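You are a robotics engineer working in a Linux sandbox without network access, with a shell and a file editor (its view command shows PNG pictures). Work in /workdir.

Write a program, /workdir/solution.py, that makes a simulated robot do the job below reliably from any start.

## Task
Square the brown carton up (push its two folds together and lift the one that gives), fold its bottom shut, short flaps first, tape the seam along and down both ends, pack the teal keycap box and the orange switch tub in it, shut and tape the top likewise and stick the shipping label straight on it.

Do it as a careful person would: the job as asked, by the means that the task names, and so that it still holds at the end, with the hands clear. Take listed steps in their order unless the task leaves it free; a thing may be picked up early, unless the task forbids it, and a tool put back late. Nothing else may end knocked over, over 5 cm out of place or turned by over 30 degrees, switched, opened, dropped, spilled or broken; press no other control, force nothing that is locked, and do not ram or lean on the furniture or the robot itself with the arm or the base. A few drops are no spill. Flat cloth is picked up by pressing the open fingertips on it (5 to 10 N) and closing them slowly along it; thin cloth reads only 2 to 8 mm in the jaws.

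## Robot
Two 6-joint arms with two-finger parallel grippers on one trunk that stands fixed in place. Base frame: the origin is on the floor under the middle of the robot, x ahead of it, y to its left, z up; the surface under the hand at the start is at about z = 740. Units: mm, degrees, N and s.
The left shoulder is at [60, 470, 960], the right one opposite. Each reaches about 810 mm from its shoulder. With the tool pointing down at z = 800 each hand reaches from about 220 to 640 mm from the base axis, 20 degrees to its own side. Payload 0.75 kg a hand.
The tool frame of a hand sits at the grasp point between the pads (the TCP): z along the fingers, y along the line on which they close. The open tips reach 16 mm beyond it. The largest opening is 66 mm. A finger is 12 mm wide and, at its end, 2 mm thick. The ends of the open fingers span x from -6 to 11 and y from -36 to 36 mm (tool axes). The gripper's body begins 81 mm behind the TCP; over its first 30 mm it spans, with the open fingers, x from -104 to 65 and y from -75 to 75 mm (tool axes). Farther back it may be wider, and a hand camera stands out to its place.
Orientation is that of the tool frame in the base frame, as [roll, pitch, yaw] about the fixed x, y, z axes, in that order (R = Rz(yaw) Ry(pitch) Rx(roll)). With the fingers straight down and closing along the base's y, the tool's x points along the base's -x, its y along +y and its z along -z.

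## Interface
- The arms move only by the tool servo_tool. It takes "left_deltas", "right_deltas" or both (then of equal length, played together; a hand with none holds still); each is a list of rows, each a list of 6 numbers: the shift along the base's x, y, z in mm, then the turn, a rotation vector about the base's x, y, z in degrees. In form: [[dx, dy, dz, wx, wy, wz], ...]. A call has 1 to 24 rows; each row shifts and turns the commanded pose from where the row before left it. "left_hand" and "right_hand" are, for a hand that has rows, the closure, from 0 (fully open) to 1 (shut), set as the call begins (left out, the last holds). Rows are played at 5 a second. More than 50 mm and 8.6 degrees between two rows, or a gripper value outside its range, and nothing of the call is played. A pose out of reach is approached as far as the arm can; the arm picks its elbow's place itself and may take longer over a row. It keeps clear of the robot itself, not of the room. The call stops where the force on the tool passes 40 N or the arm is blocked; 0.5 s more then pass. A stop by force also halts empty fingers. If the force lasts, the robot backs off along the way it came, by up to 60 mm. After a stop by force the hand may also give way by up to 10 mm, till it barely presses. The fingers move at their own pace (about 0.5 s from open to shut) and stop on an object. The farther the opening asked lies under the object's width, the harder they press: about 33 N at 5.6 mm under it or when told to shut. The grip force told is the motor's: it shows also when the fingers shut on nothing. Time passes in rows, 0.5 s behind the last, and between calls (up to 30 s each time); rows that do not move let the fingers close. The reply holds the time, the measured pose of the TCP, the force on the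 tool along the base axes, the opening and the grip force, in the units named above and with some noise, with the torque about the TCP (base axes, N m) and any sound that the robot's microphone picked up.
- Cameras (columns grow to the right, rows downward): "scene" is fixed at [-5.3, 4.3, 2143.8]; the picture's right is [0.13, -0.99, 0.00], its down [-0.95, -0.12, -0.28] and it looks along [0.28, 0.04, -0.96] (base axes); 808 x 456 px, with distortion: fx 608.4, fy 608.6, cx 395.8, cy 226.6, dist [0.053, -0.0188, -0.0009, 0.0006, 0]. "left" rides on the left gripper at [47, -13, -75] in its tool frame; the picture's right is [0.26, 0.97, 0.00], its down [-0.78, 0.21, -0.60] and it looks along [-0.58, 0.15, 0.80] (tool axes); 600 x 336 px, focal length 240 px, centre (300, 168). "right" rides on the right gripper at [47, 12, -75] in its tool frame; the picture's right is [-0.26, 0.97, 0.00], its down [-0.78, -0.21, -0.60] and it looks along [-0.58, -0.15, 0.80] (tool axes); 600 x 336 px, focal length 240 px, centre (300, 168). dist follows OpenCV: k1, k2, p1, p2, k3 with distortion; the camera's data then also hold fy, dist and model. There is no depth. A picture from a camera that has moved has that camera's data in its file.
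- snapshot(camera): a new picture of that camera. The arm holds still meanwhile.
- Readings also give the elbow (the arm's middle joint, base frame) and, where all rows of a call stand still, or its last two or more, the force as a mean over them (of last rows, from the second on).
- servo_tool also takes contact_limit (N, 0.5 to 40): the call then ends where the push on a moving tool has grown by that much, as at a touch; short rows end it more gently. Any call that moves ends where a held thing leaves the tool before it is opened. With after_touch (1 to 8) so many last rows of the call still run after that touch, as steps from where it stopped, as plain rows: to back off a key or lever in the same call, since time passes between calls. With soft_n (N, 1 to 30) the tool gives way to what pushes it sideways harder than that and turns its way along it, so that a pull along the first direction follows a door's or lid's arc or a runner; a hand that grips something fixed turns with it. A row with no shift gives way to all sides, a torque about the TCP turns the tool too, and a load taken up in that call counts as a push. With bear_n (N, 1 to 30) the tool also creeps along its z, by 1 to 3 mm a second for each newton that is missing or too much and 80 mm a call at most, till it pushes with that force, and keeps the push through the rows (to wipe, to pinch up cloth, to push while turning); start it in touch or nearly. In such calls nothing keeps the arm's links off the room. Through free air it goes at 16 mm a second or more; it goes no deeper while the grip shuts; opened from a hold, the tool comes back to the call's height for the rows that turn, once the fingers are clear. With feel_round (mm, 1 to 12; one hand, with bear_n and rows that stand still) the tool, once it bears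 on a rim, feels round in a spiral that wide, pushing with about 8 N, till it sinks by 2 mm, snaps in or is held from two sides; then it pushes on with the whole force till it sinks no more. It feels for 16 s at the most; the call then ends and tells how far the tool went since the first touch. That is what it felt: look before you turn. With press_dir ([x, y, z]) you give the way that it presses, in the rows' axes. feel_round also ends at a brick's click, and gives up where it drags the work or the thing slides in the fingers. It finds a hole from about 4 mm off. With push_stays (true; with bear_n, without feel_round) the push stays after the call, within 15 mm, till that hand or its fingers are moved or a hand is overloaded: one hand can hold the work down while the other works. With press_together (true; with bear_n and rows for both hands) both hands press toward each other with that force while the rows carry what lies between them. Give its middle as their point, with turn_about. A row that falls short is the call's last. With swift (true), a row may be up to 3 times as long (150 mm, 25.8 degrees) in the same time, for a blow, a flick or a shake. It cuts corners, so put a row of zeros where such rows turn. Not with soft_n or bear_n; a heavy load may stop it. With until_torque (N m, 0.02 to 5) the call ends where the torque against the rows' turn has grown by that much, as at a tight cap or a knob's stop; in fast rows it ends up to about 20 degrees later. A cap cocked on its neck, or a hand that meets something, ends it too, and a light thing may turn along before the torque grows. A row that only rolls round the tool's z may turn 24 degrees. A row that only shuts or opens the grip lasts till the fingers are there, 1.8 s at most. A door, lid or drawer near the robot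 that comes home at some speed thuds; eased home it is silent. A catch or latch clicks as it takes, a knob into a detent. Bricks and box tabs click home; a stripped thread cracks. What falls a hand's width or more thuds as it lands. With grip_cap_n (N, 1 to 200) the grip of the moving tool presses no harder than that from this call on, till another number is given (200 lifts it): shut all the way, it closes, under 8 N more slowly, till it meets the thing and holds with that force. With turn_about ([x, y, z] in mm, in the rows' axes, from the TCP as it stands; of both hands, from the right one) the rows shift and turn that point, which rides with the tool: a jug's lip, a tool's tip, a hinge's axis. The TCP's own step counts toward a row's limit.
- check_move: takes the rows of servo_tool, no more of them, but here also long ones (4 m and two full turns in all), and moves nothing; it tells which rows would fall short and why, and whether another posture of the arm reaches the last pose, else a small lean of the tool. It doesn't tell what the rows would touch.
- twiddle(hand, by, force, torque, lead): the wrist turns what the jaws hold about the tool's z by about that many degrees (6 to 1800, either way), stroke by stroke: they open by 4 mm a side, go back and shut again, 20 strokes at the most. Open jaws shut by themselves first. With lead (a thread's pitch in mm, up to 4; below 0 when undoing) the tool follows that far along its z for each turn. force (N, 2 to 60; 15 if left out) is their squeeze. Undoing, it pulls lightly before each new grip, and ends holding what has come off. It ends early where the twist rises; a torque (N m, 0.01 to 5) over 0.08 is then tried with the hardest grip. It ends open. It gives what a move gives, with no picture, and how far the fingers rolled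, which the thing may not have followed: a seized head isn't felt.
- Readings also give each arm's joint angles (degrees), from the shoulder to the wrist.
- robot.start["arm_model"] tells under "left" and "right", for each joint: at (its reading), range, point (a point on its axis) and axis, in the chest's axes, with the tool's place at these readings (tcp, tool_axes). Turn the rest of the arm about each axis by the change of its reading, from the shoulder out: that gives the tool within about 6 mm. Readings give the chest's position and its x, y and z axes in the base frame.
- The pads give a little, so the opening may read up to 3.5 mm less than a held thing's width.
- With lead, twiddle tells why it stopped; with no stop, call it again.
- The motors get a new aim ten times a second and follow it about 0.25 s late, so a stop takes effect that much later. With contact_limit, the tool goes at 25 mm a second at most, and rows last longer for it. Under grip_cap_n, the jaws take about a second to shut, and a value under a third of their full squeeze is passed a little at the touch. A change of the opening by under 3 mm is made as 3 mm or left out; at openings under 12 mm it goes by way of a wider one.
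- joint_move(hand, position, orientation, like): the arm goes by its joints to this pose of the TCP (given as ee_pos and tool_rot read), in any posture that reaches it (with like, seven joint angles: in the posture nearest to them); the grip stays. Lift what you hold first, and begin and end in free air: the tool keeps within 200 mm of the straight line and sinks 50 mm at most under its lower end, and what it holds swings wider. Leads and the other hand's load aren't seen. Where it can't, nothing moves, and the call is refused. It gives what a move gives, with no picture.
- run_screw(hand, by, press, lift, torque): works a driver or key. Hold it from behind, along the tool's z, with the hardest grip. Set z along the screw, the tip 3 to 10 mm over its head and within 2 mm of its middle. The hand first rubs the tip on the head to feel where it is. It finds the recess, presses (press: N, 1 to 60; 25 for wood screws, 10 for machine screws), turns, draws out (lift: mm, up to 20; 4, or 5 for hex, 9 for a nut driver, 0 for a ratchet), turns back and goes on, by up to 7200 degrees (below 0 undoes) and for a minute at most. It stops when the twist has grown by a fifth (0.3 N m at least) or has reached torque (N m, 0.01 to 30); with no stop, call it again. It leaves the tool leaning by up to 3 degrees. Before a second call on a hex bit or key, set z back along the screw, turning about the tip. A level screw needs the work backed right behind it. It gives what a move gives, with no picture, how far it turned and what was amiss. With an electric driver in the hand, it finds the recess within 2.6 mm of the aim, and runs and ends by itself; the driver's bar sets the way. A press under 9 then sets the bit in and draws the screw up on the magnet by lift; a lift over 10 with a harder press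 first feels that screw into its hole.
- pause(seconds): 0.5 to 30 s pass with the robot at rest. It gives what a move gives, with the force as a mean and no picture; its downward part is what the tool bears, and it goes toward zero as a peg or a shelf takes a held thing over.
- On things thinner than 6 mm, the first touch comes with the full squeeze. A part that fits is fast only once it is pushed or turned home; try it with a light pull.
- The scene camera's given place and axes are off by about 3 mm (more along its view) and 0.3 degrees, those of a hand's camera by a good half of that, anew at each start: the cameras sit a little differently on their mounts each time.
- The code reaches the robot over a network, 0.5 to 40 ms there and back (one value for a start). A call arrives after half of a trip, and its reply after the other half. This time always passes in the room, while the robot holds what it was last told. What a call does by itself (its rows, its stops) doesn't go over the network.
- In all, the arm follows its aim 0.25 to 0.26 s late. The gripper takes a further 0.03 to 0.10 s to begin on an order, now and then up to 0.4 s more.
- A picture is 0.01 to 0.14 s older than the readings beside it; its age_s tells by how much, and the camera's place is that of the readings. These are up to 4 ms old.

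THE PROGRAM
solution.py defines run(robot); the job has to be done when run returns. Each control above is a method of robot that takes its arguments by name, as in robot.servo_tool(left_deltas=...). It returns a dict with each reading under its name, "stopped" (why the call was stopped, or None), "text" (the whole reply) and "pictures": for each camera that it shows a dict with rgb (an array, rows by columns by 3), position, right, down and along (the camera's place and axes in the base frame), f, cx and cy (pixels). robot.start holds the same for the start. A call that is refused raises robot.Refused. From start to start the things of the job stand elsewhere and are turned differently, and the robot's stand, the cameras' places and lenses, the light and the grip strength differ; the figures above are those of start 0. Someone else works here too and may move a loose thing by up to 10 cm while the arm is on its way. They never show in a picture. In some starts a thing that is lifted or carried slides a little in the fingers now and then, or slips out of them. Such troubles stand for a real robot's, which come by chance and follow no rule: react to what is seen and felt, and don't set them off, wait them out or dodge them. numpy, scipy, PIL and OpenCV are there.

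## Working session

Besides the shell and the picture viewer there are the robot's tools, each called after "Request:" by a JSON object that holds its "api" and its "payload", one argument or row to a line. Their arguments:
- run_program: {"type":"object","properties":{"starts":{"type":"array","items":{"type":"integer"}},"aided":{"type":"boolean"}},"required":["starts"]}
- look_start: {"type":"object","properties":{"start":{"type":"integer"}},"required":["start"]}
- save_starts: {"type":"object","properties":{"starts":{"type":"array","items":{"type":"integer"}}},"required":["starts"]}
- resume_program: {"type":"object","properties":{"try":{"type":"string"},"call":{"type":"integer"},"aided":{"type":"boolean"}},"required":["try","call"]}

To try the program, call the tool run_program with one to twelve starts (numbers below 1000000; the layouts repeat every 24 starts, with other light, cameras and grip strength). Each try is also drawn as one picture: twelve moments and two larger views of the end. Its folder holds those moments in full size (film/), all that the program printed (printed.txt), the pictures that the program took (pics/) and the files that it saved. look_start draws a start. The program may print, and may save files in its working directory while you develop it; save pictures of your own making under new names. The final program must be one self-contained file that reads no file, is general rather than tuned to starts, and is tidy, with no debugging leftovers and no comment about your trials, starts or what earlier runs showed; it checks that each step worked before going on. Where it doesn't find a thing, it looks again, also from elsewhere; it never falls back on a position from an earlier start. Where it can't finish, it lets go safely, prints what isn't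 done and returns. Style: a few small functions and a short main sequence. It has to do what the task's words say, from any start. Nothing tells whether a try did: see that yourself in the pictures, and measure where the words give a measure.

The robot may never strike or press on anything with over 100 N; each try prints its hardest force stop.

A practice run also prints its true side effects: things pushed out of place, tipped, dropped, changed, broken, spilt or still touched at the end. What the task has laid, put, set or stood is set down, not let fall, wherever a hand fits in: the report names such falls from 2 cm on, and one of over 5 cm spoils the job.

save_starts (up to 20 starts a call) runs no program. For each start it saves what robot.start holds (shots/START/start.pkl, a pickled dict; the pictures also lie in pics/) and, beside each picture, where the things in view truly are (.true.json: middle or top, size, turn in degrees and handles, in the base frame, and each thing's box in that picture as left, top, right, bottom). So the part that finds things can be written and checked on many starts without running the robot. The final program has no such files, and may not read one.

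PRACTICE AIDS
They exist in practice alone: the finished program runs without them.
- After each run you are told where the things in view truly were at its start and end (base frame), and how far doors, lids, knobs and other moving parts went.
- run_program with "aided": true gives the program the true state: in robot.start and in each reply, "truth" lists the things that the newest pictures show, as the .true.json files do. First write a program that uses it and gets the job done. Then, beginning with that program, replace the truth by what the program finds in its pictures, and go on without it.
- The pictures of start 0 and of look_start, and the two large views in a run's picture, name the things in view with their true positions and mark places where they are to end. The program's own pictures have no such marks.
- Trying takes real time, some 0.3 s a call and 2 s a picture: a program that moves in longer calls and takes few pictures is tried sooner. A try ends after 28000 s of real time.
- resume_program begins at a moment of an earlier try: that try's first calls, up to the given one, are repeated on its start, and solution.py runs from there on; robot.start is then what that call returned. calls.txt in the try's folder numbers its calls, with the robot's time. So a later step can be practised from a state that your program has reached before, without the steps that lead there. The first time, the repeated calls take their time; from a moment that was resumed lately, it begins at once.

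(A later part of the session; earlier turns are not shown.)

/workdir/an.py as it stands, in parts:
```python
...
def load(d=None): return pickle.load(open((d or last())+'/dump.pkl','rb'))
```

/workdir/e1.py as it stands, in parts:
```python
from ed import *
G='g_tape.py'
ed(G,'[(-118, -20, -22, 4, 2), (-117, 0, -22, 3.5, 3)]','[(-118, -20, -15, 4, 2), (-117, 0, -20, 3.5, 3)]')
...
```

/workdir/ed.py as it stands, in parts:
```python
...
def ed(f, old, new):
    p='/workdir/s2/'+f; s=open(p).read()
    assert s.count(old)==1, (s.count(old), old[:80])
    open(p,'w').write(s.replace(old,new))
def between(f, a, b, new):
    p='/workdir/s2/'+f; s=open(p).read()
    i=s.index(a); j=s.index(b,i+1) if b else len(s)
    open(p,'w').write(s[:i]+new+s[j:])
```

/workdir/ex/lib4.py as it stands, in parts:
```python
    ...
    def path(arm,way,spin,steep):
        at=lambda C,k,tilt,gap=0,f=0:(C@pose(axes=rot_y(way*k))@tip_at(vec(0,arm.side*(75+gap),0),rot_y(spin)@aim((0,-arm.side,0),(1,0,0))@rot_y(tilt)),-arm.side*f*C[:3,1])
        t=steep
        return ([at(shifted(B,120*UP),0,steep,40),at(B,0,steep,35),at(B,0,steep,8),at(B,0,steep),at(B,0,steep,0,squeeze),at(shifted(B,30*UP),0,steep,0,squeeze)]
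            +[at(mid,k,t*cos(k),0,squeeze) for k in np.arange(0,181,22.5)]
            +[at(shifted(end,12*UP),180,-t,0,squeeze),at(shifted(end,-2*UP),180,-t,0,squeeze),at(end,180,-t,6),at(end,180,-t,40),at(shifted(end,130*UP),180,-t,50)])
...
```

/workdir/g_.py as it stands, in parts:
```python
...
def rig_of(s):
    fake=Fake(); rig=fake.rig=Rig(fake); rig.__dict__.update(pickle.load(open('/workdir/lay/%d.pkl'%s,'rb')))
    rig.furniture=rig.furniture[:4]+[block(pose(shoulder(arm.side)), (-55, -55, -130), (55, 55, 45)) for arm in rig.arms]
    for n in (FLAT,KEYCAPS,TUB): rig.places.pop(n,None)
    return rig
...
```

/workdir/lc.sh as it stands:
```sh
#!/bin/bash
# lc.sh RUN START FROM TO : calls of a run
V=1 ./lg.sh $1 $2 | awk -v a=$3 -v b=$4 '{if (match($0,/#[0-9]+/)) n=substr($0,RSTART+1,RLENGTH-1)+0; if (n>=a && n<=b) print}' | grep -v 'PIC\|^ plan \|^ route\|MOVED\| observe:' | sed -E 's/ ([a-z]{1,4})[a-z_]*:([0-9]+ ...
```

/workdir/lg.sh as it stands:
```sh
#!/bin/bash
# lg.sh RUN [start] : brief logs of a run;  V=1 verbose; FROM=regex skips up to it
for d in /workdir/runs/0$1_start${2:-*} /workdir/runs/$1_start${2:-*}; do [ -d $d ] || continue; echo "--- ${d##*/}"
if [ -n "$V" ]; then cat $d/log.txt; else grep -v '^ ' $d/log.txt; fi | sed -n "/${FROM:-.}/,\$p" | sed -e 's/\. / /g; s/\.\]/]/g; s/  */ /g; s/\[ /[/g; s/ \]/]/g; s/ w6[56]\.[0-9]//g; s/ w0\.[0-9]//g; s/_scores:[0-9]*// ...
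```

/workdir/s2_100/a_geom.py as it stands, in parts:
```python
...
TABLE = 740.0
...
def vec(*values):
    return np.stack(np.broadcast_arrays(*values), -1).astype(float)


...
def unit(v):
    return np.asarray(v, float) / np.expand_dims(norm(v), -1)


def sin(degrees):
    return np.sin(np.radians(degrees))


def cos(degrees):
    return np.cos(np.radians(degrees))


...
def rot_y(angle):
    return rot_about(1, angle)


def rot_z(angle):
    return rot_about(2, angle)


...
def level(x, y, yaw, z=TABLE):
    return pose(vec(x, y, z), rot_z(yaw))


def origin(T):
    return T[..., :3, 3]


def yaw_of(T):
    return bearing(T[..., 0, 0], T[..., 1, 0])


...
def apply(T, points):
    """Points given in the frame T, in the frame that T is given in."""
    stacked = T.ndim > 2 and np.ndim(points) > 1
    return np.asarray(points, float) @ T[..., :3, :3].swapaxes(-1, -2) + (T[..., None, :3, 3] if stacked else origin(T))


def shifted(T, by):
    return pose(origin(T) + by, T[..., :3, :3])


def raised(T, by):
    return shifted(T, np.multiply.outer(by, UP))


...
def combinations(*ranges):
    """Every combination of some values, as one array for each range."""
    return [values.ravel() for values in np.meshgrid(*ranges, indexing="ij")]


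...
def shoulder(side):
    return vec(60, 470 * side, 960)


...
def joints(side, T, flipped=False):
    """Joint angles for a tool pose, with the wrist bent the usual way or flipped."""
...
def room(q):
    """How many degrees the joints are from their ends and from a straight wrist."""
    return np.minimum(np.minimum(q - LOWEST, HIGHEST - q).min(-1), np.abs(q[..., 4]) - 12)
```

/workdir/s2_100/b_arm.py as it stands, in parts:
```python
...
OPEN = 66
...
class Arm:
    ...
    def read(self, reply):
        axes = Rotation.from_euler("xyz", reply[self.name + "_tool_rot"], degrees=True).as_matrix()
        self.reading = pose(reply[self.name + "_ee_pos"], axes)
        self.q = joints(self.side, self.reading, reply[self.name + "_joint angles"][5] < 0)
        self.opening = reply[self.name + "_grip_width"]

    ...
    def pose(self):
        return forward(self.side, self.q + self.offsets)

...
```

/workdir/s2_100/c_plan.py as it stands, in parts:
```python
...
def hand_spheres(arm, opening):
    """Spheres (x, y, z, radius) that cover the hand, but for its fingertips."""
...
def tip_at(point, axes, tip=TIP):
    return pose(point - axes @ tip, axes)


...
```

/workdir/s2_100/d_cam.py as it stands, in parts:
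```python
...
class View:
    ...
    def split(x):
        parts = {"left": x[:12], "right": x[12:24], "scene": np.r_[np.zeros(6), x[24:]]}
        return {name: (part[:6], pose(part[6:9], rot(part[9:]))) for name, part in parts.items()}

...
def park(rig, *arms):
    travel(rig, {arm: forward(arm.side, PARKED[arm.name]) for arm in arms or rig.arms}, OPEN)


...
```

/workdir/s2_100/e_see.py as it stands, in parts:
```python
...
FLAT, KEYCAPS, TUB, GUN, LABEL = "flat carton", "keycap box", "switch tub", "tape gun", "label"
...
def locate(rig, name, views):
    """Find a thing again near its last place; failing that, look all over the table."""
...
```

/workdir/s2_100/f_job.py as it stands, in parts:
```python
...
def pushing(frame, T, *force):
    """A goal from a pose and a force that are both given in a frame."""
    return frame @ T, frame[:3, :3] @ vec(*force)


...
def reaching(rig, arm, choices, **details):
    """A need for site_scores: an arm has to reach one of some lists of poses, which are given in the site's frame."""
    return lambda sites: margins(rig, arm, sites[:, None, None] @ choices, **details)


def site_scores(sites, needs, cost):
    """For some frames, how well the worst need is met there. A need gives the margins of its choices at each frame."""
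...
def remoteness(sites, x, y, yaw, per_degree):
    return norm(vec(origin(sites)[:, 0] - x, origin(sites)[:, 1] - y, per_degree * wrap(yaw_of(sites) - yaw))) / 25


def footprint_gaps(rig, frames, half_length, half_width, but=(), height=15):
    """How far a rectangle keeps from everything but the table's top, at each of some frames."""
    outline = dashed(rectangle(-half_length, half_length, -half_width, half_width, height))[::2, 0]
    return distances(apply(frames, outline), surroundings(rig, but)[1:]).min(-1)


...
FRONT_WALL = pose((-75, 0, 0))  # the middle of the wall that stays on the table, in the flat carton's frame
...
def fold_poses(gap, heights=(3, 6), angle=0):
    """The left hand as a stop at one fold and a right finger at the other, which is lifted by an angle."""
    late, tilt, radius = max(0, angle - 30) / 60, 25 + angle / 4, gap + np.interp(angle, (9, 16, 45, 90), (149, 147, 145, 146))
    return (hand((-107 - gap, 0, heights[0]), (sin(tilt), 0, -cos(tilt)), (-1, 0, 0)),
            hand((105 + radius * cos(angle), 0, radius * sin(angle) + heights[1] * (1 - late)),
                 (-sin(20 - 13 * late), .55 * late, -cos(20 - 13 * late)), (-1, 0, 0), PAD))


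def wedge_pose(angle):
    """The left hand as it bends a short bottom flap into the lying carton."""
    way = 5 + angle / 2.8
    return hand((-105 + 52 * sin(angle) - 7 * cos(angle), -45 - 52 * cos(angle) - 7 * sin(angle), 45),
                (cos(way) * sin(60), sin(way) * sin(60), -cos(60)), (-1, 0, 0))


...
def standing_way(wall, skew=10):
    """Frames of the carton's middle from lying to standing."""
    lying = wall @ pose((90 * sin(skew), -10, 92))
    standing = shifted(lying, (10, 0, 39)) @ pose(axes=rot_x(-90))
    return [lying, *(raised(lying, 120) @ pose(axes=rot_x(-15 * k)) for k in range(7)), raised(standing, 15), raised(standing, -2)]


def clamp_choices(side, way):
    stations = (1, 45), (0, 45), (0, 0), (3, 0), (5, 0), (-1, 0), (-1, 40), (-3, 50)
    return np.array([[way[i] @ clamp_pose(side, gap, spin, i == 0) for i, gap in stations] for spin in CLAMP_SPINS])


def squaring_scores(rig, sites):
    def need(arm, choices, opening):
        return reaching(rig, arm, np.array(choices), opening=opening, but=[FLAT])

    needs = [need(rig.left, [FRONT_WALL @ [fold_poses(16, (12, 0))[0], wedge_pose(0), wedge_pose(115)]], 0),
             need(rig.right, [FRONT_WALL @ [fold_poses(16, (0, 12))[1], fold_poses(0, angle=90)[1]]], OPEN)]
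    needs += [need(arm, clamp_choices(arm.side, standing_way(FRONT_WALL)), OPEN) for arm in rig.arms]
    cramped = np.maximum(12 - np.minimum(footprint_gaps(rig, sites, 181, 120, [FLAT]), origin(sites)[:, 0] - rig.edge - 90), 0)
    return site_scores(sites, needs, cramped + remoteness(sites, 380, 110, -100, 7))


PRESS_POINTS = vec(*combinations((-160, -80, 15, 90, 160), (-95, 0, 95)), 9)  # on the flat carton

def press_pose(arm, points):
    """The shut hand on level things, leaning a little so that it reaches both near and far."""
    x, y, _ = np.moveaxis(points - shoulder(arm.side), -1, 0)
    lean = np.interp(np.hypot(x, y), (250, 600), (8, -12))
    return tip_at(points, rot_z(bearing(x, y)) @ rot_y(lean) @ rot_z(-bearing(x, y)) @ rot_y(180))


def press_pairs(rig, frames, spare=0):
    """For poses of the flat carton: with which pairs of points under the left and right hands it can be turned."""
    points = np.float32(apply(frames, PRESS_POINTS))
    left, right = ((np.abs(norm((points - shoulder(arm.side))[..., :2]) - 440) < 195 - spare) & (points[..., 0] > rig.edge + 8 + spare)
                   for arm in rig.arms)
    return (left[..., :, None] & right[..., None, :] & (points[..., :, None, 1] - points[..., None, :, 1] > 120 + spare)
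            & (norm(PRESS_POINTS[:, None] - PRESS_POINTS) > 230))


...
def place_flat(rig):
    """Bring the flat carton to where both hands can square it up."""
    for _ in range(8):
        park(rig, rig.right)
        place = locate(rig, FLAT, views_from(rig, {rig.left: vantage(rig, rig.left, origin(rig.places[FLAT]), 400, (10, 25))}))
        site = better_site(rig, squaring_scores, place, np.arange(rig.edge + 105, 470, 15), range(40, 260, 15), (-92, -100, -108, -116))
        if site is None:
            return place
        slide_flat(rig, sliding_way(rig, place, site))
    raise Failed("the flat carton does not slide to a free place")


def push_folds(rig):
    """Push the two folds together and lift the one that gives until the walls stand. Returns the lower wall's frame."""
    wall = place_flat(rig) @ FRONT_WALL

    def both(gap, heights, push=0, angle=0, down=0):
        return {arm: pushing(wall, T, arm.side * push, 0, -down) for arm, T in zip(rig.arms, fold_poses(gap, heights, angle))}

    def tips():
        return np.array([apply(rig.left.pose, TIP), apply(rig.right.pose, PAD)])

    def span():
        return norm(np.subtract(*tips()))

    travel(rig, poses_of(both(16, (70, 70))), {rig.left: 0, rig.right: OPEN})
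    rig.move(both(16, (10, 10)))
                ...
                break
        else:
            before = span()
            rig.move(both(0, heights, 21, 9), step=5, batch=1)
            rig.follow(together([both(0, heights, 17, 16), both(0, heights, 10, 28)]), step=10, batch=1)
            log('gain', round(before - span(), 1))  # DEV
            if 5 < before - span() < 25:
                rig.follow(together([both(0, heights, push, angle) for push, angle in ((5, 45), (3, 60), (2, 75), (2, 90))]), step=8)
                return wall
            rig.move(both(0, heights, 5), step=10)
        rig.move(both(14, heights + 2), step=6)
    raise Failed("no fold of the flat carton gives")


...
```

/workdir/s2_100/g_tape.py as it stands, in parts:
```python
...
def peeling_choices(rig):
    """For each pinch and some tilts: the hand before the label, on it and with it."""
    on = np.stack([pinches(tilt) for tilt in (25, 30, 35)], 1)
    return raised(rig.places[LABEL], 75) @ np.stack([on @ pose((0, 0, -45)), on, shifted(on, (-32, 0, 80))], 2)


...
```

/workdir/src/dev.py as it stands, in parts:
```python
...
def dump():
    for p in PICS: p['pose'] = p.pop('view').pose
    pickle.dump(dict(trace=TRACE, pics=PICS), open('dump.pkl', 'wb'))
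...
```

```bash
cd /workdir; cat > t_sq.py <<'E'
exec(open('g_.py').read().split("if __name__=='__main__':\n  for")[0])
for s in (13,):
    rig=rig_of(s); print('start',s,'edge',rig.edge,'label',origin(rig.places[LABEL]).round(),yaw_of(rig.places[LABEL]).round())
    def need(arm, choices, opening): return reaching(rig, arm, np.array(choices), opening=opening, but=[FLAT])
    needs = [need(rig.left, [FRONT_WALL @ [fold_poses(16, (12, 0))[0]]], 0),need(rig.left, [FRONT_WALL @ [wedge_pose(0), wedge_pose(115)]], 0),
             need(rig.right, [FRONT_WALL @ [fold_poses(16, (0, 12))[1], fold_poses(0, angle=90)[1]]], OPEN)]
    needs += [need(arm, clamp_choices(arm.side, standing_way(FRONT_WALL)), OPEN) for arm in rig.arms]
    for yaw in (-92,-100,-108):
      for x in (284,299,314,344):
        sites=level(*combinations([x],(10,40,70,115,130,145,175),[yaw]))
        M=np.array([n(sites).max(1) for n in needs]); gap=footprint_gaps(rig,sites,181,120,[FLAT])
        print(yaw,x,' | '.join('%d: %s g%d'%(origin(sites[i])[1],','.join('%d'%max(v,-99) for v in M[:,i]),gap[i]) for i in range(len(sites))))
E
python3 t_sq.py
```

```text
start 13 edge 194.0 label [ 425. -119.  740.] 14.0
-92 284 10: 17,-99,12,11,10 g-17 | 40: 17,-99,16,11,9 g-17 | 70: 17,-99,17,11,9 g-17 | 115: 17,-99,17,-6,9 g-17 | 130: 17,-99,-99,-10,9 g-17 | 145: 14,-99,-99,-10,10 g-17 | 175: 13,-32,-99,-10,10 g-17
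-92 299 10: 18,-99,17,11,9 g-15 | 40: 17,-99,17,11,9 g-15 | 70: 17,-99,17,11,9 g-15 | 115: 17,-99,17,-4,10 g-9 | 130: 17,-99,-99,-8,10 g-2 | 145: 15,-17,-99,-12,10 g-2 | 175: 13,-17,-99,-11,10 g-2
-92 314 10: 18,-99,17,11,9 g-15 | 40: 18,-99,17,11,9 g-15 | 70: 17,-99,17,11,9 g-15 | 115: 17,-99,17,-5,6 g-12 | 130: 17,-16,-99,-10,6 g1 | 145: 17,-16,-99,-14,5 g12 | 175: 13,-16,-99,-13,10 g12
-92 344 10: 18,-99,17,11,-8 g-15 | 40: 18,-99,8,11,-8 g-15 | 70: 18,-99,17,11,-10 g-15 | 115: 18,0,-99,0,-10 g-15 | 130: 18,-2,-99,-12,-10 g-5 | 145: 18,-9,-99,-20,-10 g8 | 175: 13,-11,-99,-26,-9 g37
-100 284 10: 18,-99,-4,11,-4 g-40 | 40: 18,-99,0,11,-4 g-40 | 70: 18,-15,6,11,-3 g-40 | 115: 18,-15,-99,5,-3 g-40 | 130: 18,-15,-99,-8,-3 g-40 | 145: 18,-15,-99,-16,-3 g-40 | 175: 13,-15,-99,-22,-3 g-40
-100 299 10: 18,-99,0,11,5 g-25 | 40: 18,-99,4,11,5 g-25 | 70: 18,-1,10,11,5 g-25 | 115: 18,0,-99,7,5 g-25 | 130: 18,-6,-99,-5,5 g-25 | 145: 18,-9,-99,-15,5 g-25 | 175: 13,-5,-99,-26,5 g-25
-100 314 10: 18,-99,4,11,10 g-15 | 40: 18,-9,8,11,9 g-15 | 70: 18,8,14,11,9 g-15 | 115: 18,0,-99,0,9 g-11 | 130: 18,-14,-99,-12,9 g-10 | 145: 18,-22,-99,-20,9 g-10 | 175: 13,-9,-99,-26,9 g-10
-100 344 10: 18,-6,14,11,2 g-15 | 40: 18,9,17,11,9 g-15 | 70: 18,14,17,11,7 g-15 | 115: 18,0,-99,0,3 g-15 | 130: 18,-14,-99,-14,4 g-12 | 145: 17,-24,-99,-26,7 g1 | 175: 3,-14,-99,-30,9 g19
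-108 284 10: 18,13,-99,11,-39 g-61 | 40: 18,14,-99,11,-39 g-61 | 70: 18,14,-3,11,-39 g-61 | 115: 18,-6,-99,10,-99 g-61 | 130: 18,-19,-99,-1,-99 g-61 | 145: 18,-22,-99,-16,-99 g-61 | 175: 14,-10,-99,-32,-99 g-61
-108 299 10: 18,14,-99,11,-24 g-46 | 40: 18,14,-8,11,-24 g-46 | 70: 18,14,0,11,-24 g-46 | 115: 18,-3,-99,10,-99 g-46 | 130: 18,-18,-99,0,-99 g-46 | 145: 18,-24,-99,-14,-99 g-46 | 175: 7,-12,-99,-29,-99 g-46
-108 314 10: 18,14,-10,11,-9 g-31 | 40: 18,14,-4,11,-9 g-31 | 70: 18,14,2,11,-9 g-31 | 115: 18,0,-99,10,-9 g-31 | 130: 18,-15,-99,3,-9 g-31 | 145: 18,-24,-99,-11,-11 g-31 | 175: 3,-15,-99,-27,-99 g-31
-108 344 10: 18,14,-1,11,10 g-15 | 40: 18,14,3,11,9 g-15 | 70: 18,15,10,11,9 g-15 | 115: 18,5,-99,10,7 g-10 | 130: 18,-9,-99,9,4 g-13 | 145: 18,-24,-99,-5,2 g-1 | 175: 2,-21,-99,-24,-2 g-1
```

```bash
cd /workdir; python3 dry.py 13 21 2>&1 | cut -c1-170 | grep -v "slide clear" | uniq
```

```text
start 13 edge 194.0
    site squaring_scores:1283 [314. 100.] -100 margins [12, 18, 11, 10] score -17 here -1009
    site squaring_scores:1283 [314. 100.] -100 margins [12, 18, 11, 10] score -17 here -17
    plan stand_up:1439 l -4
    site folding_scores:1732 [380.  50.] 26 margins [16] score 10 here -1026
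    site folding_scores:1732 [380.  50.] 26 margins [16] score 10 here 10
    site taping_scores:1796 [356.  50.] 44 margins [18, 18] score 8 here -1004
    site taping_scores:1796 [356.  50.] 44 margins [18, 18] score 8 here 8
    site turning_scores:2055 [332. 140.] -10 margins [4, 2] score -3 here -55
    site turning_scores:2055 [332. 140.] -10 margins [4, 2] score -3 here -3
    plan turn_over:2066 r 2
    site folding_scores:1732 [380.  50.] 26 margins [15] score 10 here -1017
    site folding_scores:1732 [380.  50.] 26 margins [15] score 10 here 10
    inside keycap box [np.int64(1584), np.int64(1584)]
    inside switch tub [np.int64(1584), np.int64(1584)]
    site folding_scores:1732 [380.  50.] 26 margins [15] score 10 here 10
    site taping_scores:1796 [380.  80.] 44 margins [12, 18] score 8 here -1004
    site taping_scores:1796 [380.  80.] 44 margins [12, 18] score 8 here 8
    site labelling_scores:2155 [380.  80.] 44 margins [18] score 10 here 10
    label in hand [0. 0. 0. 0. 0.] 1
    label [  0.  26. -77.] 0.0
    calls 447 MB 118 cpu 26 set_down/l/flat carton:-11 carry/r/flat carton:2 wedge_open/l/furn1:2 stand_up/l/furn0:1 stand_up/l/tape gun:0 turn_over/r/label:1 take_label/
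start 21 edge 198.0
    plan carry:1183 l 3
    site squaring_scores:1283 [348.  40.] -100 margins [2, 17, 11, 11] score -1 here -1007
    site squaring_scores:1283 [348.  40.] -100 margins [2, 17, 11, 11] score -1 here -1
    site folding_scores:1732 [380.  50.] 26 margins [16] score 10 here -1025
    site folding_scores:1732 [380.  50.] 26 margins [16] score 10 here 10
    site taping_scores:1796 [380.  35.] 48 margins [18, 14] score 9 here -1004
    site taping_scores:1796 [380.  35.] 48 margins [18, 14] score 9 here 9
    site turning_scores:2055 [356.  50.] -5 margins [14, 14] score 8 here -1004
    site turning_scores:2055 [356.  50.] -5 margins [14, 14] score 8 here 8
    site folding_scores:1732 [380.  50.] 26 margins [15] score 10 here -1014
    site folding_scores:1732 [380.  50.] 26 margins [15] score 10 here 10
    inside keycap box [np.int64(1584), np.int64(1584)]
    inside switch tub [np.int64(1584), np.int64(1584)]
    site folding_scores:1732 [380.  50.] 26 margins [15] score 10 here 10
    site taping_scores:1796 [368.  35.] 48 margins [12, 15] score 9 here -1004
    site taping_scores:1796 [368.  35.] 48 margins [12, 15] score 9 here 9
    site labelling_scores:2155 [368.  35.] 48 margins [15] score 10 here 10
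    label in hand [0. 0. 0. 0. 0.] 1
    label [  0.  26. -77.] 0.0
    calls 442 MB 120 cpu 29 set_down/l/flat carton:-11 carry/r/flat carton:2 wedge_open/l/tape gun:-1 take_label/r/label:-72
```

```bash
cd /workdir; sed -n 100,260p s2/e_see.py
```

```text
WOOD = vec(.70, .61, .47)
COLOURS = {"wood": ((33, .25, .5), (43, .38, .9)), "brown": ((27, .38, .4), (37, .52, .69)),
           "orange": ((17, .58, .5), (29.5, 1, 2)), "teal": ((150, .18, .2), (197, 1, 2)),
           "blue": ((198, .25, .2), (240, 1, 2)), "white": ((0, 0, .62), (360, .19, 2))}

# A thing has coloured patches, further edges, marks that tell its two ends apart, and boxes that enclose it.
Thing = collections.namedtuple("Thing", "colours patches lines marks boxes")
FLAT, KEYCAPS, TUB, GUN, LABEL = "flat carton", "keycap box", "switch tub", "tape gun", "label"
THINGS = {
    FLAT: Thing(["brown"], [rectangle(-181, 181, -120, 120, 9)], [[(-181, y, 9), (181, y, 9)] for y in (-46, 46)],
                [[(x, y, 9), (x, 2.6 * y, 9)] for x in (-32, -28) for y in (-46, 46)], [((-181, -120, 0), (181, 120, 10))]),
    KEYCAPS: Thing(["teal", "white"], [rectangle(-65, 65, -25, 25, 32)], [rectangle(-65, 65, -25, 25, 0)], [],
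                   [((-65, -25, 0), (65, 25, 32))]),
    TUB: Thing(["orange"], [circle(0, 0, 62, 27)], [], [], [((-25, -25, 0), (25, 25, 62))]),
    GUN: Thing(["blue"], [circle(35, 8, 55, 37), rectangle(-153, -22, -29, -8, 46)],
               [circle(35, 8, 55, 54), circle(142, -51, 55, 12)], [],
               [((-153, -32, 0), (0, -5, 46)), ((-20, -46, 0), (90, 63, 58)), ((90, -63, 0), (154, 20, 58))]),
    LABEL: Thing(["white"], [rectangle(-50, 50, -38, 38, 75)], [], [rectangle(-26, 92, -60, 60, 75)],
                 [((-26, -60, 0), (92, 60, 75)), ((-50, -38, 72), (-26, 38, 75))])}


def balance(rig, views):
    """Set each camera's gains so that the table shows in its known colour."""
    for name in {view.name for view in views}:
        table = grid((310, -400), (600, 450), TABLE, 8)
        seen = np.concatenate([view.sample(view.rgb, table).reshape(-1, 3) for view in views if view.name == name]).astype(float)
        seen = seen[seen[:, 0] > 1.08 * seen[:, 2]]
        if len(seen) > 200:
            rig.gains[name] = WOOD / np.median(seen[seen.sum(1) >= np.median(seen.sum(1))], 0)


def merit(view, points):
    """How steeply and closely a view shows each of a grid of points, if at all."""
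    rays = origin(view.pose) - points
    return view.sample(view.free, points) * view.focal[0] * unit(rays)[..., 2] ** 2 / norm(rays)


def votes(rig, views, colours, points):
    """For a grid of points, the share of the views in which they have one of some colours; NaN where none shows them."""
    coloured, seen = 0, 0
    for view in views:
        if view.name in rig.gains:
            hsv = cv2.cvtColor(np.float32(cv2.blur(view.rgb, (3, 3)) * rig.gains[view.name]), cv2.COLOR_RGB2HSV)
            mask, weight = np.any([cv2.inRange(hsv, *COLOURS[colour]) for colour in colours], 0), merit(view, points) ** 2
            coloured, seen = coloured + weight * view.sample(np.float32(mask), points), seen + weight
    return np.float32(coloured / np.where(seen > 0, seen, np.nan))


def blob(rig, views, thing, low, high, base, cell=4):
    """How well the colours of a thing match between two corners, and at what place and turn they match best."""
    size = int(max(norm(patch[:, :2]).max() for patch in thing.patches) / cell) + 5
    points = grid(np.subtract(low, size * cell), np.add(high, size * cell), base + thing.patches[0][0, 2], cell)
    own, all_of_them = (votes(rig, views, colours, points) for colours in (thing.colours[:1], thing.colours))
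    likely, spilling = np.nan_to_num((own + all_of_them) / 2, nan=0.35), np.nan_to_num(all_of_them)
    found = []
    for yaw in range(0, 360, 6):
        inside = np.zeros((2 * size + 1,) * 2, np.float32)
        cv2.fillPoly(inside, [np.int32(8 * (patch @ rot_z(-yaw)[:, :2] / cell + size)) for patch in thing.patches], 1, shift=3)
        around = cv2.dilate(inside, np.ones((9, 9))) - cv2.dilate(inside, np.ones((3, 3)))
        match = (cv2.filter2D(likely, -1, inside / inside.sum()) - cv2.filter2D(spilling, -1, around / around.sum()))[size:-size, size:-size]
        found.append((match.max(), *points[size:-size, size:-size].reshape(-1, 3)[match.argmax(), :2], yaw))
    return max(found)


def find(rig, views, name, low=(230, -450), high=(720, 720), base=TABLE):
    """Where a thing lies between two corners, on the table or at another height; None if it does not show."""
    thing = THINGS[name]
    match, *guess = blob(rig, views, thing, low, high, base)
    dashes = dashed(*thing.patches, *thing.lines)
    views = sorted(views, key=lambda view: merit(view, apply(level(*guess, base), dashes)).mean())[-4:]
    best, quality = fit(views, lambda p: (placed(level(*p.T, base), dashes), None), guess, (14, 14, 8))
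    ends = level(*best[:2], best[2] + vec(0, 180), base)
    found = ends[support(views, placed(ends, dashed(*thing.marks)), None, (), 3)[0].argmax() if thing.marks else 0]
    find_note(rig, name, match, guess, found, quality)  # DEV
    return found if match > 0.37 and quality > 0.14 else None


def find_furniture(rig, views):
    """The table, the robot's platform, the wall at the left and the leaflet that leans at the back."""
    points = grid((150, -500), (800, 900), TABLE, 4)
    bare, xs, ys = np.nan_to_num(votes(rig, views, ["wood", "brown"], points)), points[0, :, 0], points[:, 0, 1]
    rig.edge = xs[(np.percentile(bare[ys < 400], 70, axis=0) > 0.4).argmax()]
    wall = ys[np.flatnonzero(np.percentile(bare[:, xs > rig.edge], 90, axis=1) > 0.25)[-1]]
    covered = np.percentile(bare[(ys > wall - 500) & (ys < wall - 300)], 70, axis=0) < 0.3
    back = xs[np.r_[np.flatnonzero(covered & (xs > rig.edge + 350)), -1][0]]
    log('furniture', rig.edge, wall, back)  # DEV
    rig.clutter = points[::2, ::2][cv2.blur(bare, (3, 3))[::2, ::2] < 0.35]
    rig.furniture = [block(np.eye(4), (rig.edge - 5, -900, 0), (1200, 900, TABLE)),
                     block(np.eye(4), (-300, -900, 0), (175, 900, 835)),
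                     block(np.eye(4), (-300, wall + 10, 0), (1200, 1200, 2000)),
                     block(pose((back - 5, 0, TABLE), rot_y(15)), (0, wall - 700, 0), (200, wall, 290))]
    rig.furniture += [block(pose(shoulder(arm.side)), (-55, -55, -130), (55, 55, 45)) for arm in rig.arms]


def vantage(rig, arm, at, distance, tilts, ways=range(0, 360, 30), rolls=range(0, 360, 30)):
    """A pose from which an arm's camera shows a point above its fingers; a way is a bearing along which it looks."""
    tilt, way, roll = combinations(tilts, ways, rolls)
    axes = rot_z(way) @ rot_y(180 - tilt) @ rot_z(roll)
    choices = pose(at - distance * axes[..., 2], axes @ rot_x(-17)) @ inverse(arm.eye)
    return best_poses(rig, arm, choices[:, None], [rig.carton.blocks() if rig.carton else []], OPEN)[0]


def views_from(rig, poses):
    """Pictures from the scene camera and from some hands at these poses."""
    travel(rig, poses, OPEN)
    rig.wait()
    return [View(rig)] + [View(rig, arm) for arm in poses]


def overviews(rig):
    """Pictures of all of the table that the arms reach, one after another."""
    for arm, x, y in ((rig.left, 470, 520), (rig.right, 430, -290), (rig.left, 470, 230), (rig.right, 450, -50)):
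        yield views_from(rig, {arm: vantage(rig, arm, vec(x, y, TABLE), 390, (0, 15, 30))})
        park(rig, arm)


def locate(rig, name, views):
    """Find a thing again near its last place; failing that, look all over the table."""
    near, stray = origin(rig.places.get(name, np.eye(4))), 300 if name == FLAT else 140
    found = find(rig, views, name, near[:2] - stray, near[:2] + stray, near[2]) if name in rig.places else None
    if found is None:
        park(rig)
        found = find(rig, sum(overviews(rig), []), name)
    if found is None:
        raise Failed(f"the {name} is not to be seen")
    rig.places[name] = found
    return found


def survey(rig):
    views = calibrate(rig)
    for more in itertools.islice(overviews(rig), 2):
        views += more[1:]
    balance(rig, views)
    find_furniture(rig, views)
    for name in THINGS:
        found = find(rig, views, name)
        rig.places[name] = locate(rig, name, views) if found is None else found


# ---------------------------------------------------------------- the standing carton

FAR, LEFT, NEAR, RIGHT = range(4)
UPRIGHT, UPSIDE_DOWN = 98, 170  # the height of the upper flaps when shut; upside down it stands on open flaps
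FLAP = 74


class Carton:
    """The standing carton: its place, its height, how far it is out of square and the angles of its upper flaps."""

    def __init__(self, place, top, skew=0, flaps=(0, 0, 0, 0)):
        self.top, self.skew, self.flaps = top, skew, np.array(flaps, float)
        self.frame = level(*origin(place)[:2], yaw_of(place), TABLE + top)
        self.sizes = [(157, 6 - top), (218, 3 - top)] * 2 + [(146, FLAP), (214, FLAP)] * 2

    def panels(self, x, y, yaw, skew, *flaps):
        """Frames of the walls and of the flaps, with x outward and y along the hinge."""
        across = 77 * vec(sin(skew), cos(skew), 0)
        hinges = [pose((107, 0, -6), rot_z(-skew)), pose(across - 3 * UP, rot_z(90)),
                  pose((-107, 0, -6), rot_z(180 - skew)), pose(-across - 3 * UP, rot_z(270))]
        hinges = [level(x, y, yaw, TABLE + self.top) @ hinge for hinge in hinges]
```

```bash
cd /workdir; W=150 ./lc.sh 100 10 186 209 | cut -c1-150;  W=150 ./lc.sh 100 10 232 240 | cut -c1-150; ls runs/100_start10/pics | grep png | sort -n | sed -n '40,56p' | tr '\n' ' '
```

```text
 #186 plac1359 bw=178
find flat carton m0.91 q0.28 [373 204] 15 err [-0.3 -0.4] 0.5
site squaring [367 85] -100 [15, 18, 11, 11] score 9 here -1052
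slide clearance -15.0 16 441 [367 205 15] [367 130 -11] [382 130 -55] [367 85 -100]
 #189 drag1331 l[438 320 833] e[2 0 -2] F[-6 2 1] bw=178
 #190 drag1331 r[377 40 864] e[54 -48 30] F[-7 -10 0] bw=178
 #191 drag1331 r[319 90 837] e[-4 2 2] F[-5 -14 0] bw=178
 #192 drag1332 l[436 320 776] e[0 1 -3] F[0 0 2] r[319 89 780] e[-3 2 2] F[0 2 2] bw=178
 #193 drag1333 l[436 321 765] e[-1 1 0] F[-4 1 11] r[318 86 763] e[-5 -1 -1] F[0 -1 6] bw=178
 #194 drag1334 l[478 215 764] e[-21 26 0] F[-8 11 11] r[274 48 765] e[-2 -16 0] F[6 5 2] bw=178
 #195 drag1334 l[500 195 764] e[0 5 -1] F[-11 8 8] r[271 64 765] e[-4 -1 0] F[-3 -11 5] bw=178
 #196 drag1336 l[501 189 832] e[1 0 -2] F[1 0 -5] r[273 66 836] e[-3 2 2] F[0 0 -4] bw=178
 #197 park675 r[296 -562 1008] e[19 9 3] F[4 0 1] bw=178
 #198 park675 r[275 -570 1006] e[-2 1 1] F[4 0 1] bw=178
 #199 plac1359 l[284 186 1025] e[1 0 -6] F[4 -4 1] bw=178
 #200 plac1359 bw=178
find flat carton m0.84 q0.25 [368 195] 17 err [1.9 0.8] 0.7
site squaring [367 85] -100 [15, 18, 11, 11] score 9 here -51
slide clearance -17.0 35 450 [367 190 17] [367 115 0] [367 40 0] [367 -35 0] [382 -110 0] [412 -50 -41] [367 25 -83]
 #203 drag1331 l[426 313 832] e[0 0 -3] F[0 0 2] bw=178
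 #204 drag1331 r[373 30 865] e[51 -47 30] F[-6 -10 0] bw=178
 #205 drag1331 r[318 78 836] e[-4 1 2] F[-6 -12 1] bw=178
 #206 drag1332 l[427 313 776] e[0 0 -3] F[0 0 1] r[318 79 779] e[-4 2 1] F[0 2 2] bw=178
 #207 drag1333 l[426 313 764] e[-1 1 0] F[-1 0 11] r[317 77 764] e[-4 0 0] F[-2 -3 7] bw=178
 #208 drag1334 l[439 302 763] e[-31 313 -2] F[0 0 0] r[308 66 767] e[2 273 3] F[-4 -7 1] STOP stopped in row 5 (left hand): the force on the tool pas
TROUBLE square_up a move fell short: stopped in row 5 (left hand): the force on the tool passed its limit at 40 N #208 [('slide_flat', 1351), ('drag',
 #209 with1058 l[445 299 841] e[5 -2 8] F[0 0 -4] bw=178
find flat carton m0.87 q0.28 [350 -21] 43 err [-1.4 -2.2] -0.9
site squaring [367 85] -100 [15, 18, 11, 11] score 9 here -81
slide clearance -37.0 23 296 [352 -20 43] [397 -80 16] [412 -95 -19] [382 -20 -64] [367 55 -100]
 #234 drag1331 l[404 158 836] e[1 0 1] F[6 -5 0] bw=178
 #235 drag1331 r[301 -200 835] e[0 -1 0] F[-4 -4 0] bw=178
 #236 drag1332 l[405 159 780] e[1 1 1] F[1 -1 2] r[301 -200 780] e[-1 -1 1] F[1 1 1] bw=178
 #237 drag1333 l[403 160 763] e[-1 2 -1] F[0 1 7] r[300 -201 765] e[-2 -2 1] F[-1 -1 6] bw=178
 #238 drag1334 l[508 84 766] e[-15 41 1] F[-8 9 3] r[284 -218 762] e[11 11 -3] F[3 2 -1] bw=178
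 #239 drag1334 l[511 71 765] e[-12 27 1] F[8 -8 0] r[277 -218 763] e[3 12 -2] F[-3 -3 4] STOP stopped in row 3 (left hand): the force on the tool pas
TROUBLE square_up a move fell short: stopped in row 3 (left hand): the force on the tool passed its limit at 40 N #239 [('slide_flat', 1351), ('drag',
 #240 with1058 l[505 76 850] e[3 -3 16] F[9 -9 -1] bw=178
147_right.png 151_scene.png 152_right.png 155_scene.png 156_right.png 174_scene.png 175_right.png 198_scene.png 199_left.png 210_scene.png 211_left.png 225_scene.png 226_left.png 242_scene.png 243_left.png 258_scene.png 259_left.png 
```

```bash
cd /workdir; python3 - <<'E'
import cv2,numpy as np
p='/workdir/runs/100_start10/pics/'
ims=[cv2.resize(cv2.imread(p+n+'.png'),(600,338)) for n in ('198_scene','210_scene','225_scene','226_left','258_scene','259_left')]
cv2.imwrite('/workdir/v/a.png',np.vstack([np.hstack(ims[:2]),np.hstack(ims[2:4]),np.hstack(ims[4:])]))
E
```

```text
(no output)
```

View /workdir/v/a.png

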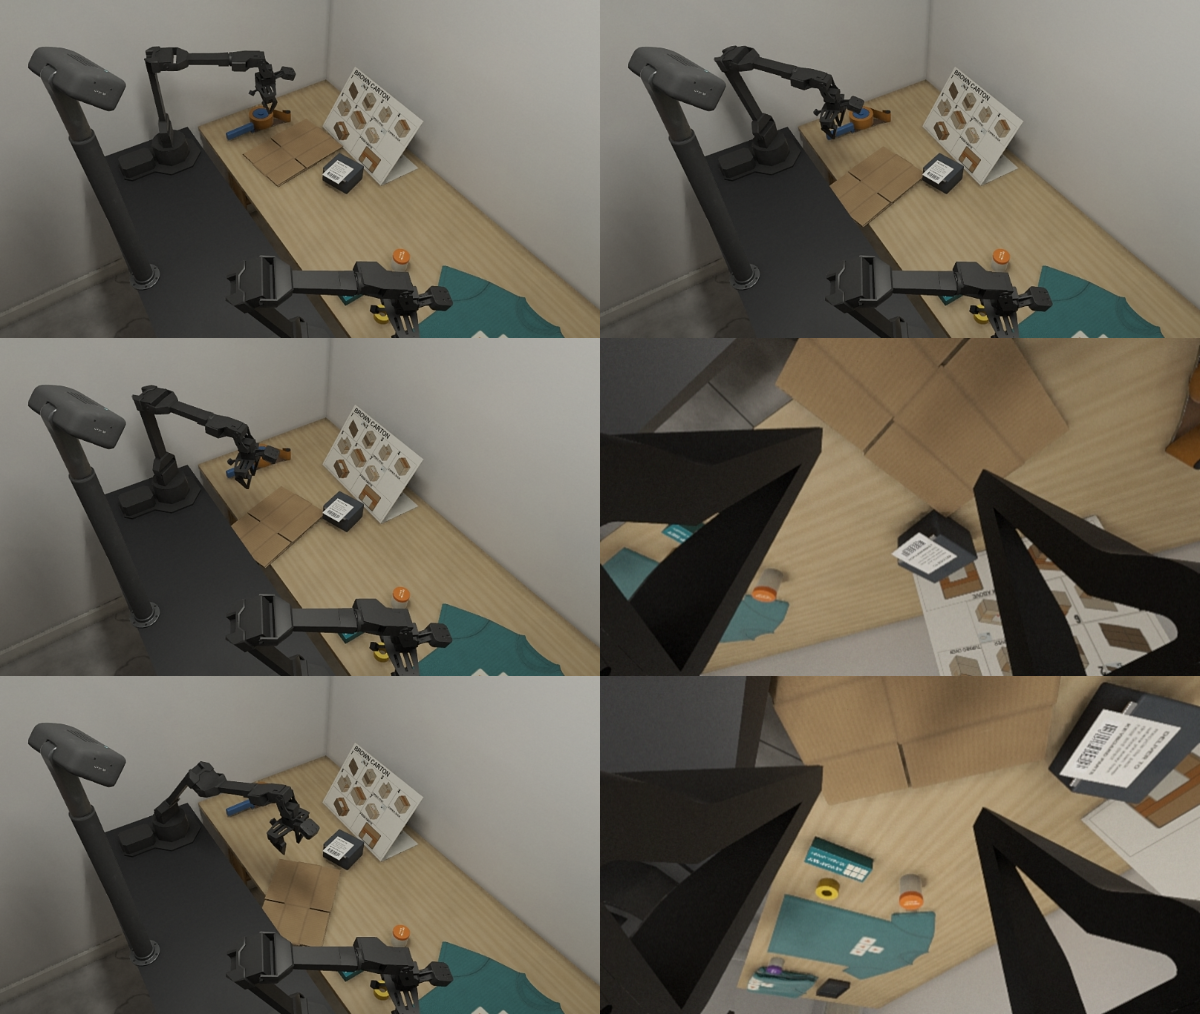

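```bash
cd /workdir; cat > mklay.py <<'E'
exec(open('g_.py').read().split("if __name__=='__main__':\n  for")[0])
import json
print(pickle.load(open('lay/13.pkl','rb')).keys())
keys=list(pickle.load(open('lay/13.pkl','rb')).keys())
for d in glob.glob('runs/099_start7')+glob.glob('runs/1[0-9][0-9]_start*'):
    s=int(d.split('start')[1])%24
    if os.path.exists('lay/%d.pkl'%s): continue
    f=sorted(glob.glob(d+'/state_*.pkl'),key=lambda f:float(f.split('state_')[1][:-4]))
    if not f: continue
    st=pickle.load(open(f[0],'rb'))
    st=st if 'edge' in st else st['rig']
    pickle.dump({k:st[k] for k in keys},open('lay/%d.pkl'%s,'wb')); print(s,st['edge'],list(st['places']))
E
grep -n "def stage" -A16 s2/z_dev.py | cut -c1-200; python3 mklay.py
```

```text
110:def stage(rig, name, **extra):
111-    for p in D.pics:
112-        if p['view']: p['view'].cache.clear()
113-    rig.wait(); log('== STAGE', name, 'call', D.calls, 't', round(D.t), 'cpu', round(time.process_time()), 'grip', getattr(D, 'grip', 0), 'MB', __import__('resource').getrusage(0).ru_maxrss // 102
114-    r = {k: v for k, v in rig.__dict__.items() if k not in ('robot', 'left', 'right', 'arms', 'carton')}
115-    pickle.dump(dict(name=name, step=D.step, call=D.calls, rig=r, arms=[a.__dict__ for a in rig.arms], carton=rig.carton and (rig.carton.top, rig.carton.state()), kind=type(rig.carton).__name__, k
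116-def restore(rig, d):
117-    rig.__dict__.update(d["rig"])
118-    for a, v in zip(rig.arms, d['arms']): a.__dict__.update(v)
119-    if d['carton']: top, p = d['carton']; rig.carton = globals()[d.get('kind', 'Carton')](level(*p[:3]), top, p[3], p[4:])
120-    D.known, D.gauge, D.calls, D.extra, D.pairs, D.step = d['known'], d['gauge'], d['call'], d['extra'], [0] * 5, d['step']
121-def run(robot):
122-    robot = Counting(robot); D.step = -1
123-    if robot.start['t'] > 0:
124-        robot.start = {**robot.start, 'pictures': pickle.load(open('/workdir/shots/0/start.pkl', 'rb'))['pictures']}
125-    rig = Rig(robot)
126-    if robot.start['t'] > 0:
dict_keys(['edge', 'furniture', 'clutter', 'places'])
7 246.0 ['flat carton', 'keycap box', 'switch tub', 'tape gun', 'label']
9 298.0 ['flat carton', 'keycap box', 'switch tub', 'tape gun', 'label']
15 250.0 ['flat carton', 'keycap box', 'switch tub', 'tape gun', 'label']
16 294.0 ['flat carton', 'keycap box', 'switch tub', 'tape gun', 'label']
12 254.0 ['flat carton', 'keycap box', 'switch tub', 'tape gun', 'label']
11 242.0 ['flat carton', 'keycap box', 'switch tub', 'tape gun', 'label']
14 254.0 ['flat carton', 'keycap box', 'switch tub', 'tape gun', 'label']
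10 262.0 ['flat carton', 'keycap box', 'switch tub', 'tape gun', 'label']
```

```bash
cd /workdir; cat > t_pp.py <<'E'
exec(open('g_.py').read().split("if __name__=='__main__':\n  for")[0])
rig=rig_of(8); arm=rig.right
for b in (30,65):
  for d in (600,630,660,690,720,740):
    out=[]
    for lean in (-12,-20,-30,-38,-45):
        p=shoulder(-1)*(1,1,0)+vec(d*cos(b),d*sin(b),TABLE+9)
        T=tip_at(p,rot_z(b)@rot_y(lean)@rot_y(180))
        q=arm.joints(np.array([T,raised(T,70)])); sp=hand_spheres(arm,0)[16:]
        out.append('%d/%d'%(room(q).min(),(apply(T,sp[:,:3])[:,2]-sp[:,3]).min()-TABLE-9))
    print(b,d,out, q[0].round())
E
python3 t_pp.py; grep -n "def room" -B2 -A6 s2/a_geom.py
```

```text
30 600 ['14/71', '19/61', '9/46', '-4/33', '-7/21'] [  30.   45.   95.  180.    4. -180.]
30 630 ['5/71', '13/61', '15/46', '0/33', '-11/21'] [30. 49. 86.  0.  1. -0.]
30 660 ['-8/71', '4/61', '12/46', '6/33', '-5/21'] [30. 53. 76.  0.  6. -0.]
30 690 ['-8/71', '-9/61', '4/46', '9/33', '0/21'] [30. 59. 64.  0. 12. -0.]
30 720 ['-8/71', '-9/61', '-10/46', '0/33', '4/21'] [30. 65. 50.  0. 20.  0.]
30 740 ['-8/71', '-9/61', '-10/46', '-12/33', '-2/21'] [30. 72. 36.  0. 27.  0.]
65 600 ['14/71', '19/61', '9/46', '-4/33', '-7/21'] [  65.   45.   95. -180.    4. -180.]
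65 630 ['5/71', '13/61', '15/46', '0/33', '-11/21'] [65. 49. 86. -0.  1. -0.]
65 660 ['-8/71', '4/61', '12/46', '6/33', '-5/21'] [65. 53. 76. -0.  6.  0.]
65 690 ['-8/71', '-9/61', '4/46', '9/33', '0/21'] [65. 59. 64. -0. 12.  0.]
65 720 ['-8/71', '-9/61', '-10/46', '0/33', '4/21'] [65. 65. 50. -0. 20.  0.]
65 740 ['-8/71', '-9/61', '-10/46', '-12/33', '-2/21'] [65. 72. 36. -0. 27.  0.]
173-
174-
175:def room(q):
176-    """How many degrees the joints are from their ends and from a straight wrist."""
177-    return np.minimum(np.minimum(q - LOWEST, HIGHEST - q).min(-1), np.abs(q[..., 4]) - 12)
```

```bash
cd /workdir; cat > /tmp/e.py <<'E'
import sys; sys.path.insert(0,'/workdir')
from ed import *
ed('f_job.py','lean = np.interp(np.hypot(x, y), (250, 600), (8, -12))','lean = np.interp(np.hypot(x, y), (250, 600, 705), (8, -12, -37))')
ed('f_job.py','- 440) < 195 - spare)','- 475) < 230 - spare)')
ed('f_job.py','PRESS_POINTS = vec(*combinations((-160, -80, 15, 90, 160), (-95, 0, 95)), 9)','PRESS_POINTS = vec(*combinations((-162, -80, 15, 90, 162), (-100, 0, 100)), 9)')
ed('f_job.py','''def footprint_gaps(rig, frames, half_length, half_width, but=(), height=15):''','''def footprint_gaps(rig, frames, half_length, half_width, but=(), height=30):''')
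between('f_job.py','def squaring_scores','PRESS_POINTS =','''def sidestep(sites):
    """How far the carton is slid to the right while its walls rise, so that the right hand still reaches them."""
    return np.clip(origin(sites)[..., 1] - 90, 0, 90)


def squaring_scores(rig, sites):
    def need(arm, choices, opening, share=1):
        at = reaching(rig, arm, np.array(choices), opening=opening, but=[FLAT])
        return lambda sites: at(sites @ pose(vec(share * sidestep(sites), 0, 0)))

    needs = [need(rig.left, [FRONT_WALL @ [wedge_pose(0), wedge_pose(115)]], 0),
             need(rig.right, [FRONT_WALL @ [fold_poses(0, angle=90)[1]]], OPEN)]
    needs += [need(arm, [[FRONT_WALL @ T]], OPEN * (arm is rig.right), 0) for arm, T in zip(rig.arms, fold_poses(16, (12, 12)))]
    needs += [need(arm, clamp_choices(arm.side, standing_way(FRONT_WALL)), OPEN) for arm in rig.arms]
    cramped = np.maximum(15 - np.minimum(footprint_gaps(rig, sites, 181, 120, [FLAT]), origin(sites)[:, 0] - rig.edge - 90), 0)
    return site_scores(sites, needs, 1.5 * cramped + sidestep(sites) / 20 + remoteness(sites, 380, 100, -100, 7))


''')
ed('f_job.py','''    wall = place_flat(rig) @ FRONT_WALL

    def both(gap, heights, push=0, angle=0, down=0):
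        return {arm: pushing(wall, T, arm.side * push, 0, -down) for arm, T in zip(rig.arms, fold_poses(gap, heights, angle))}
''','''    site = place_flat(rig)

    def wall(angle):
        return site @ FRONT_WALL @ pose((np.interp(angle, (28, 90), (0, sidestep(site))), 0, 0))

    def both(gap, heights, push=0, angle=0, down=0):
        return {arm: pushing(wall(angle), T, arm.side * push, 0, -down) for arm, T in zip(rig.arms, fold_poses(gap, heights, angle))}
''')
ed('f_job.py','                return wall\n','                return wall(90)\n')
ed('f_job.py','''    for _ in range(8):
        park(rig, rig.right)
        place = locate(''','''    for _ in range(10):
        park(rig, rig.right)
        place = locate(''')
ed('g_tape.py','''    return raised(rig.places[LABEL], 75) @ np.stack([on @ pose((0, 0, -45)), on, shifted(on, (-32, 0, 80))], 2)''','''    before = shifted(on, -38 * unit(on[..., :3, 2] * (1, 1, 0.1)))
    return raised(rig.places[LABEL], 75) @ np.stack([before, on, shifted(on, (-32, 0, 80))], 2)''')
E
python3 /tmp/e.py; cat > mk18.py <<'E'
exec(open('g_.py').read().split("if __name__=='__main__':\n  for")[0])
import json
d=pickle.load(open('lay/17.pkl','rb')); print(d['edge'],{k:(origin(v).round(),round(yaw_of(v))) for k,v in d['places'].items()})
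d=pickle.load(open('lay/10.pkl','rb')); print(d['edge'],{k:(origin(v).round(),round(yaw_of(v))) for k,v in d['places'].items()})
d=pickle.load(open('lay/2.pkl','rb')); print(d['edge'],{k:(origin(v).round(),round(yaw_of(v))) for k,v in d['places'].items()})
E
python3 mk18.py; LAST=3 python3 dry.py 10 13 21 2 8 2>&1 | cut -c1-200
```

```text
250.0 {'flat carton': (array([494., 320., 740.]), -116), 'keycap box': (array([447., -54., 740.]), -61), 'switch tub': (array([293., 110., 740.]), -7), 'tape gun': (array([531., 642., 740.]), 1), 'label': (array([600.,  93., 740.]), 35)}
262.0 {'flat carton': (array([542., 327., 740.]), 8), 'keycap box': (array([ 351., -153.,  740.]), -175), 'switch tub': (array([368.,  71., 740.]), -6), 'tape gun': (array([477., 557., 740.]), 2), 'label': (array([582.,  72., 740.]), 19)}
294.0 {'flat carton': (array([519., 263., 740.]), -173), 'keycap box': (array([479.,  30., 740.]), -99), 'switch tub': (array([356.,  70., 740.]), 1), 'tape gun': (array([482., 481., 740.]), 10), 'label': (array([ 602., -112.,  740.]), -1)}
start 10 edge 262.0
    site squaring_scores:1290 [367.  85.] -100 margins [15, 17, 19, 18, 11, 11] score 9 here -1053
    slide clearance -4.0 34 131 [547 325   7] [472 280   7] [397 265   7] [397 235 -28] [367 280 -73] [367 205 -82] [ 367  130 -100]
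    site squaring_scores:1290 [367.  85.] -100 margins [15, 17, 19, 18, 11, 11] score 9 here -1034
    slide clearance -4.0 24 103 [397 265   7] [397 235 -28] [367 280 -73] [367 205 -82] [ 367  130 -100]
    site squaring_scores:1290 [367.  85.] -100 margins [15, 17, 19, 18, 11, 11] score 9 here -1055
    slide clearance -4.0 20 71 [382 235 -19] [382 280 -64] [367 220 -82] [ 367  145 -100]
    site squaring_scores:1290 [367.  85.] -100 margins [15, 17, 19, 18, 11, 11] score 9 here -1010
    slide clearance 38.0 9 9 [367 205 -82] [ 367  130 -100]
    site squaring_scores:1290 [367.  85.] -100 margins [15, 17, 19, 18, 11, 11] score 9 here 9
    calls 97 MB 192 cpu 4 
start 13 edge 194.0
    site squaring_scores:1290 [344. 160.] -100 margins [15, 18, 7, 18, 11, 10] score 0 here -1020
    slide clearance 9.0 4 8 [ 374  175 -117]
    site squaring_scores:1290 [344. 160.] -100 margins [15, 18, 7, 18, 11, 10] score 0 here 0
    calls 76 MB 192 cpu 1 set_down/l/flat carton:-11 carry/r/flat carton:2 push_folds/l/tape gun:-1
start 21 edge 198.0
    plan carry:1183 l 3
    site squaring_scores:1290 [348.  40.] -100 margins [2, 18, 19, 18, 11, 11] score 0 here -18
    slide clearance -1.0 6 21 [ 333  100 -103] [ 348   40 -100]
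    site squaring_scores:1290 [348.  40.] -100 margins [2, 18, 19, 18, 11, 11] score 0 here 0
    calls 76 MB 192 cpu 1 set_down/l/flat carton:-11 carry/r/flat carton:2 wedge_open/l/tape gun:-1
start 2 edge 294.0
    site squaring_scores:1290 [399.  70.] -100 margins [15, 18, 19, 19, 11, 11] score 9 here -1026
    slide clearance 33.0 14 19 [ 519  265 -173] [ 474  190 -140] [ 399  115 -100]
    site squaring_scores:1290 [399.  70.] -100 margins [15, 18, 19, 19, 11, 11] score 9 here 9
    calls 69 MB 192 cpu 1 
start 8 edge 250.0
    site squaring_scores:1290 [370.  85.] -100 margins [15, 13, 19, 18, 11, 11] score 9 here -1036
    slide clearance 23.0 14 18 [475 175  14] [430 160 -29] [370 100 -73]
    site squaring_scores:1290 [370.  85.] -100 margins [15, 13, 19, 18, 11, 11] score 9 here -1028
    slide clearance 23.0 11 14 [445 175 -12] [400 130 -56] [ 370   85 -100]
    site squaring_scores:1290 [370.  85.] -100 margins [15, 13, 19, 18, 11, 11] score 9 here -15
    slide clearance 45.0 2 1 [370  85 -91]
    site squaring_scores:1290 [370.  85.] -100 margins [15, 13, 19, 18, 11, 11] score 9 here 9
    calls 84 MB 207 cpu 3 
```

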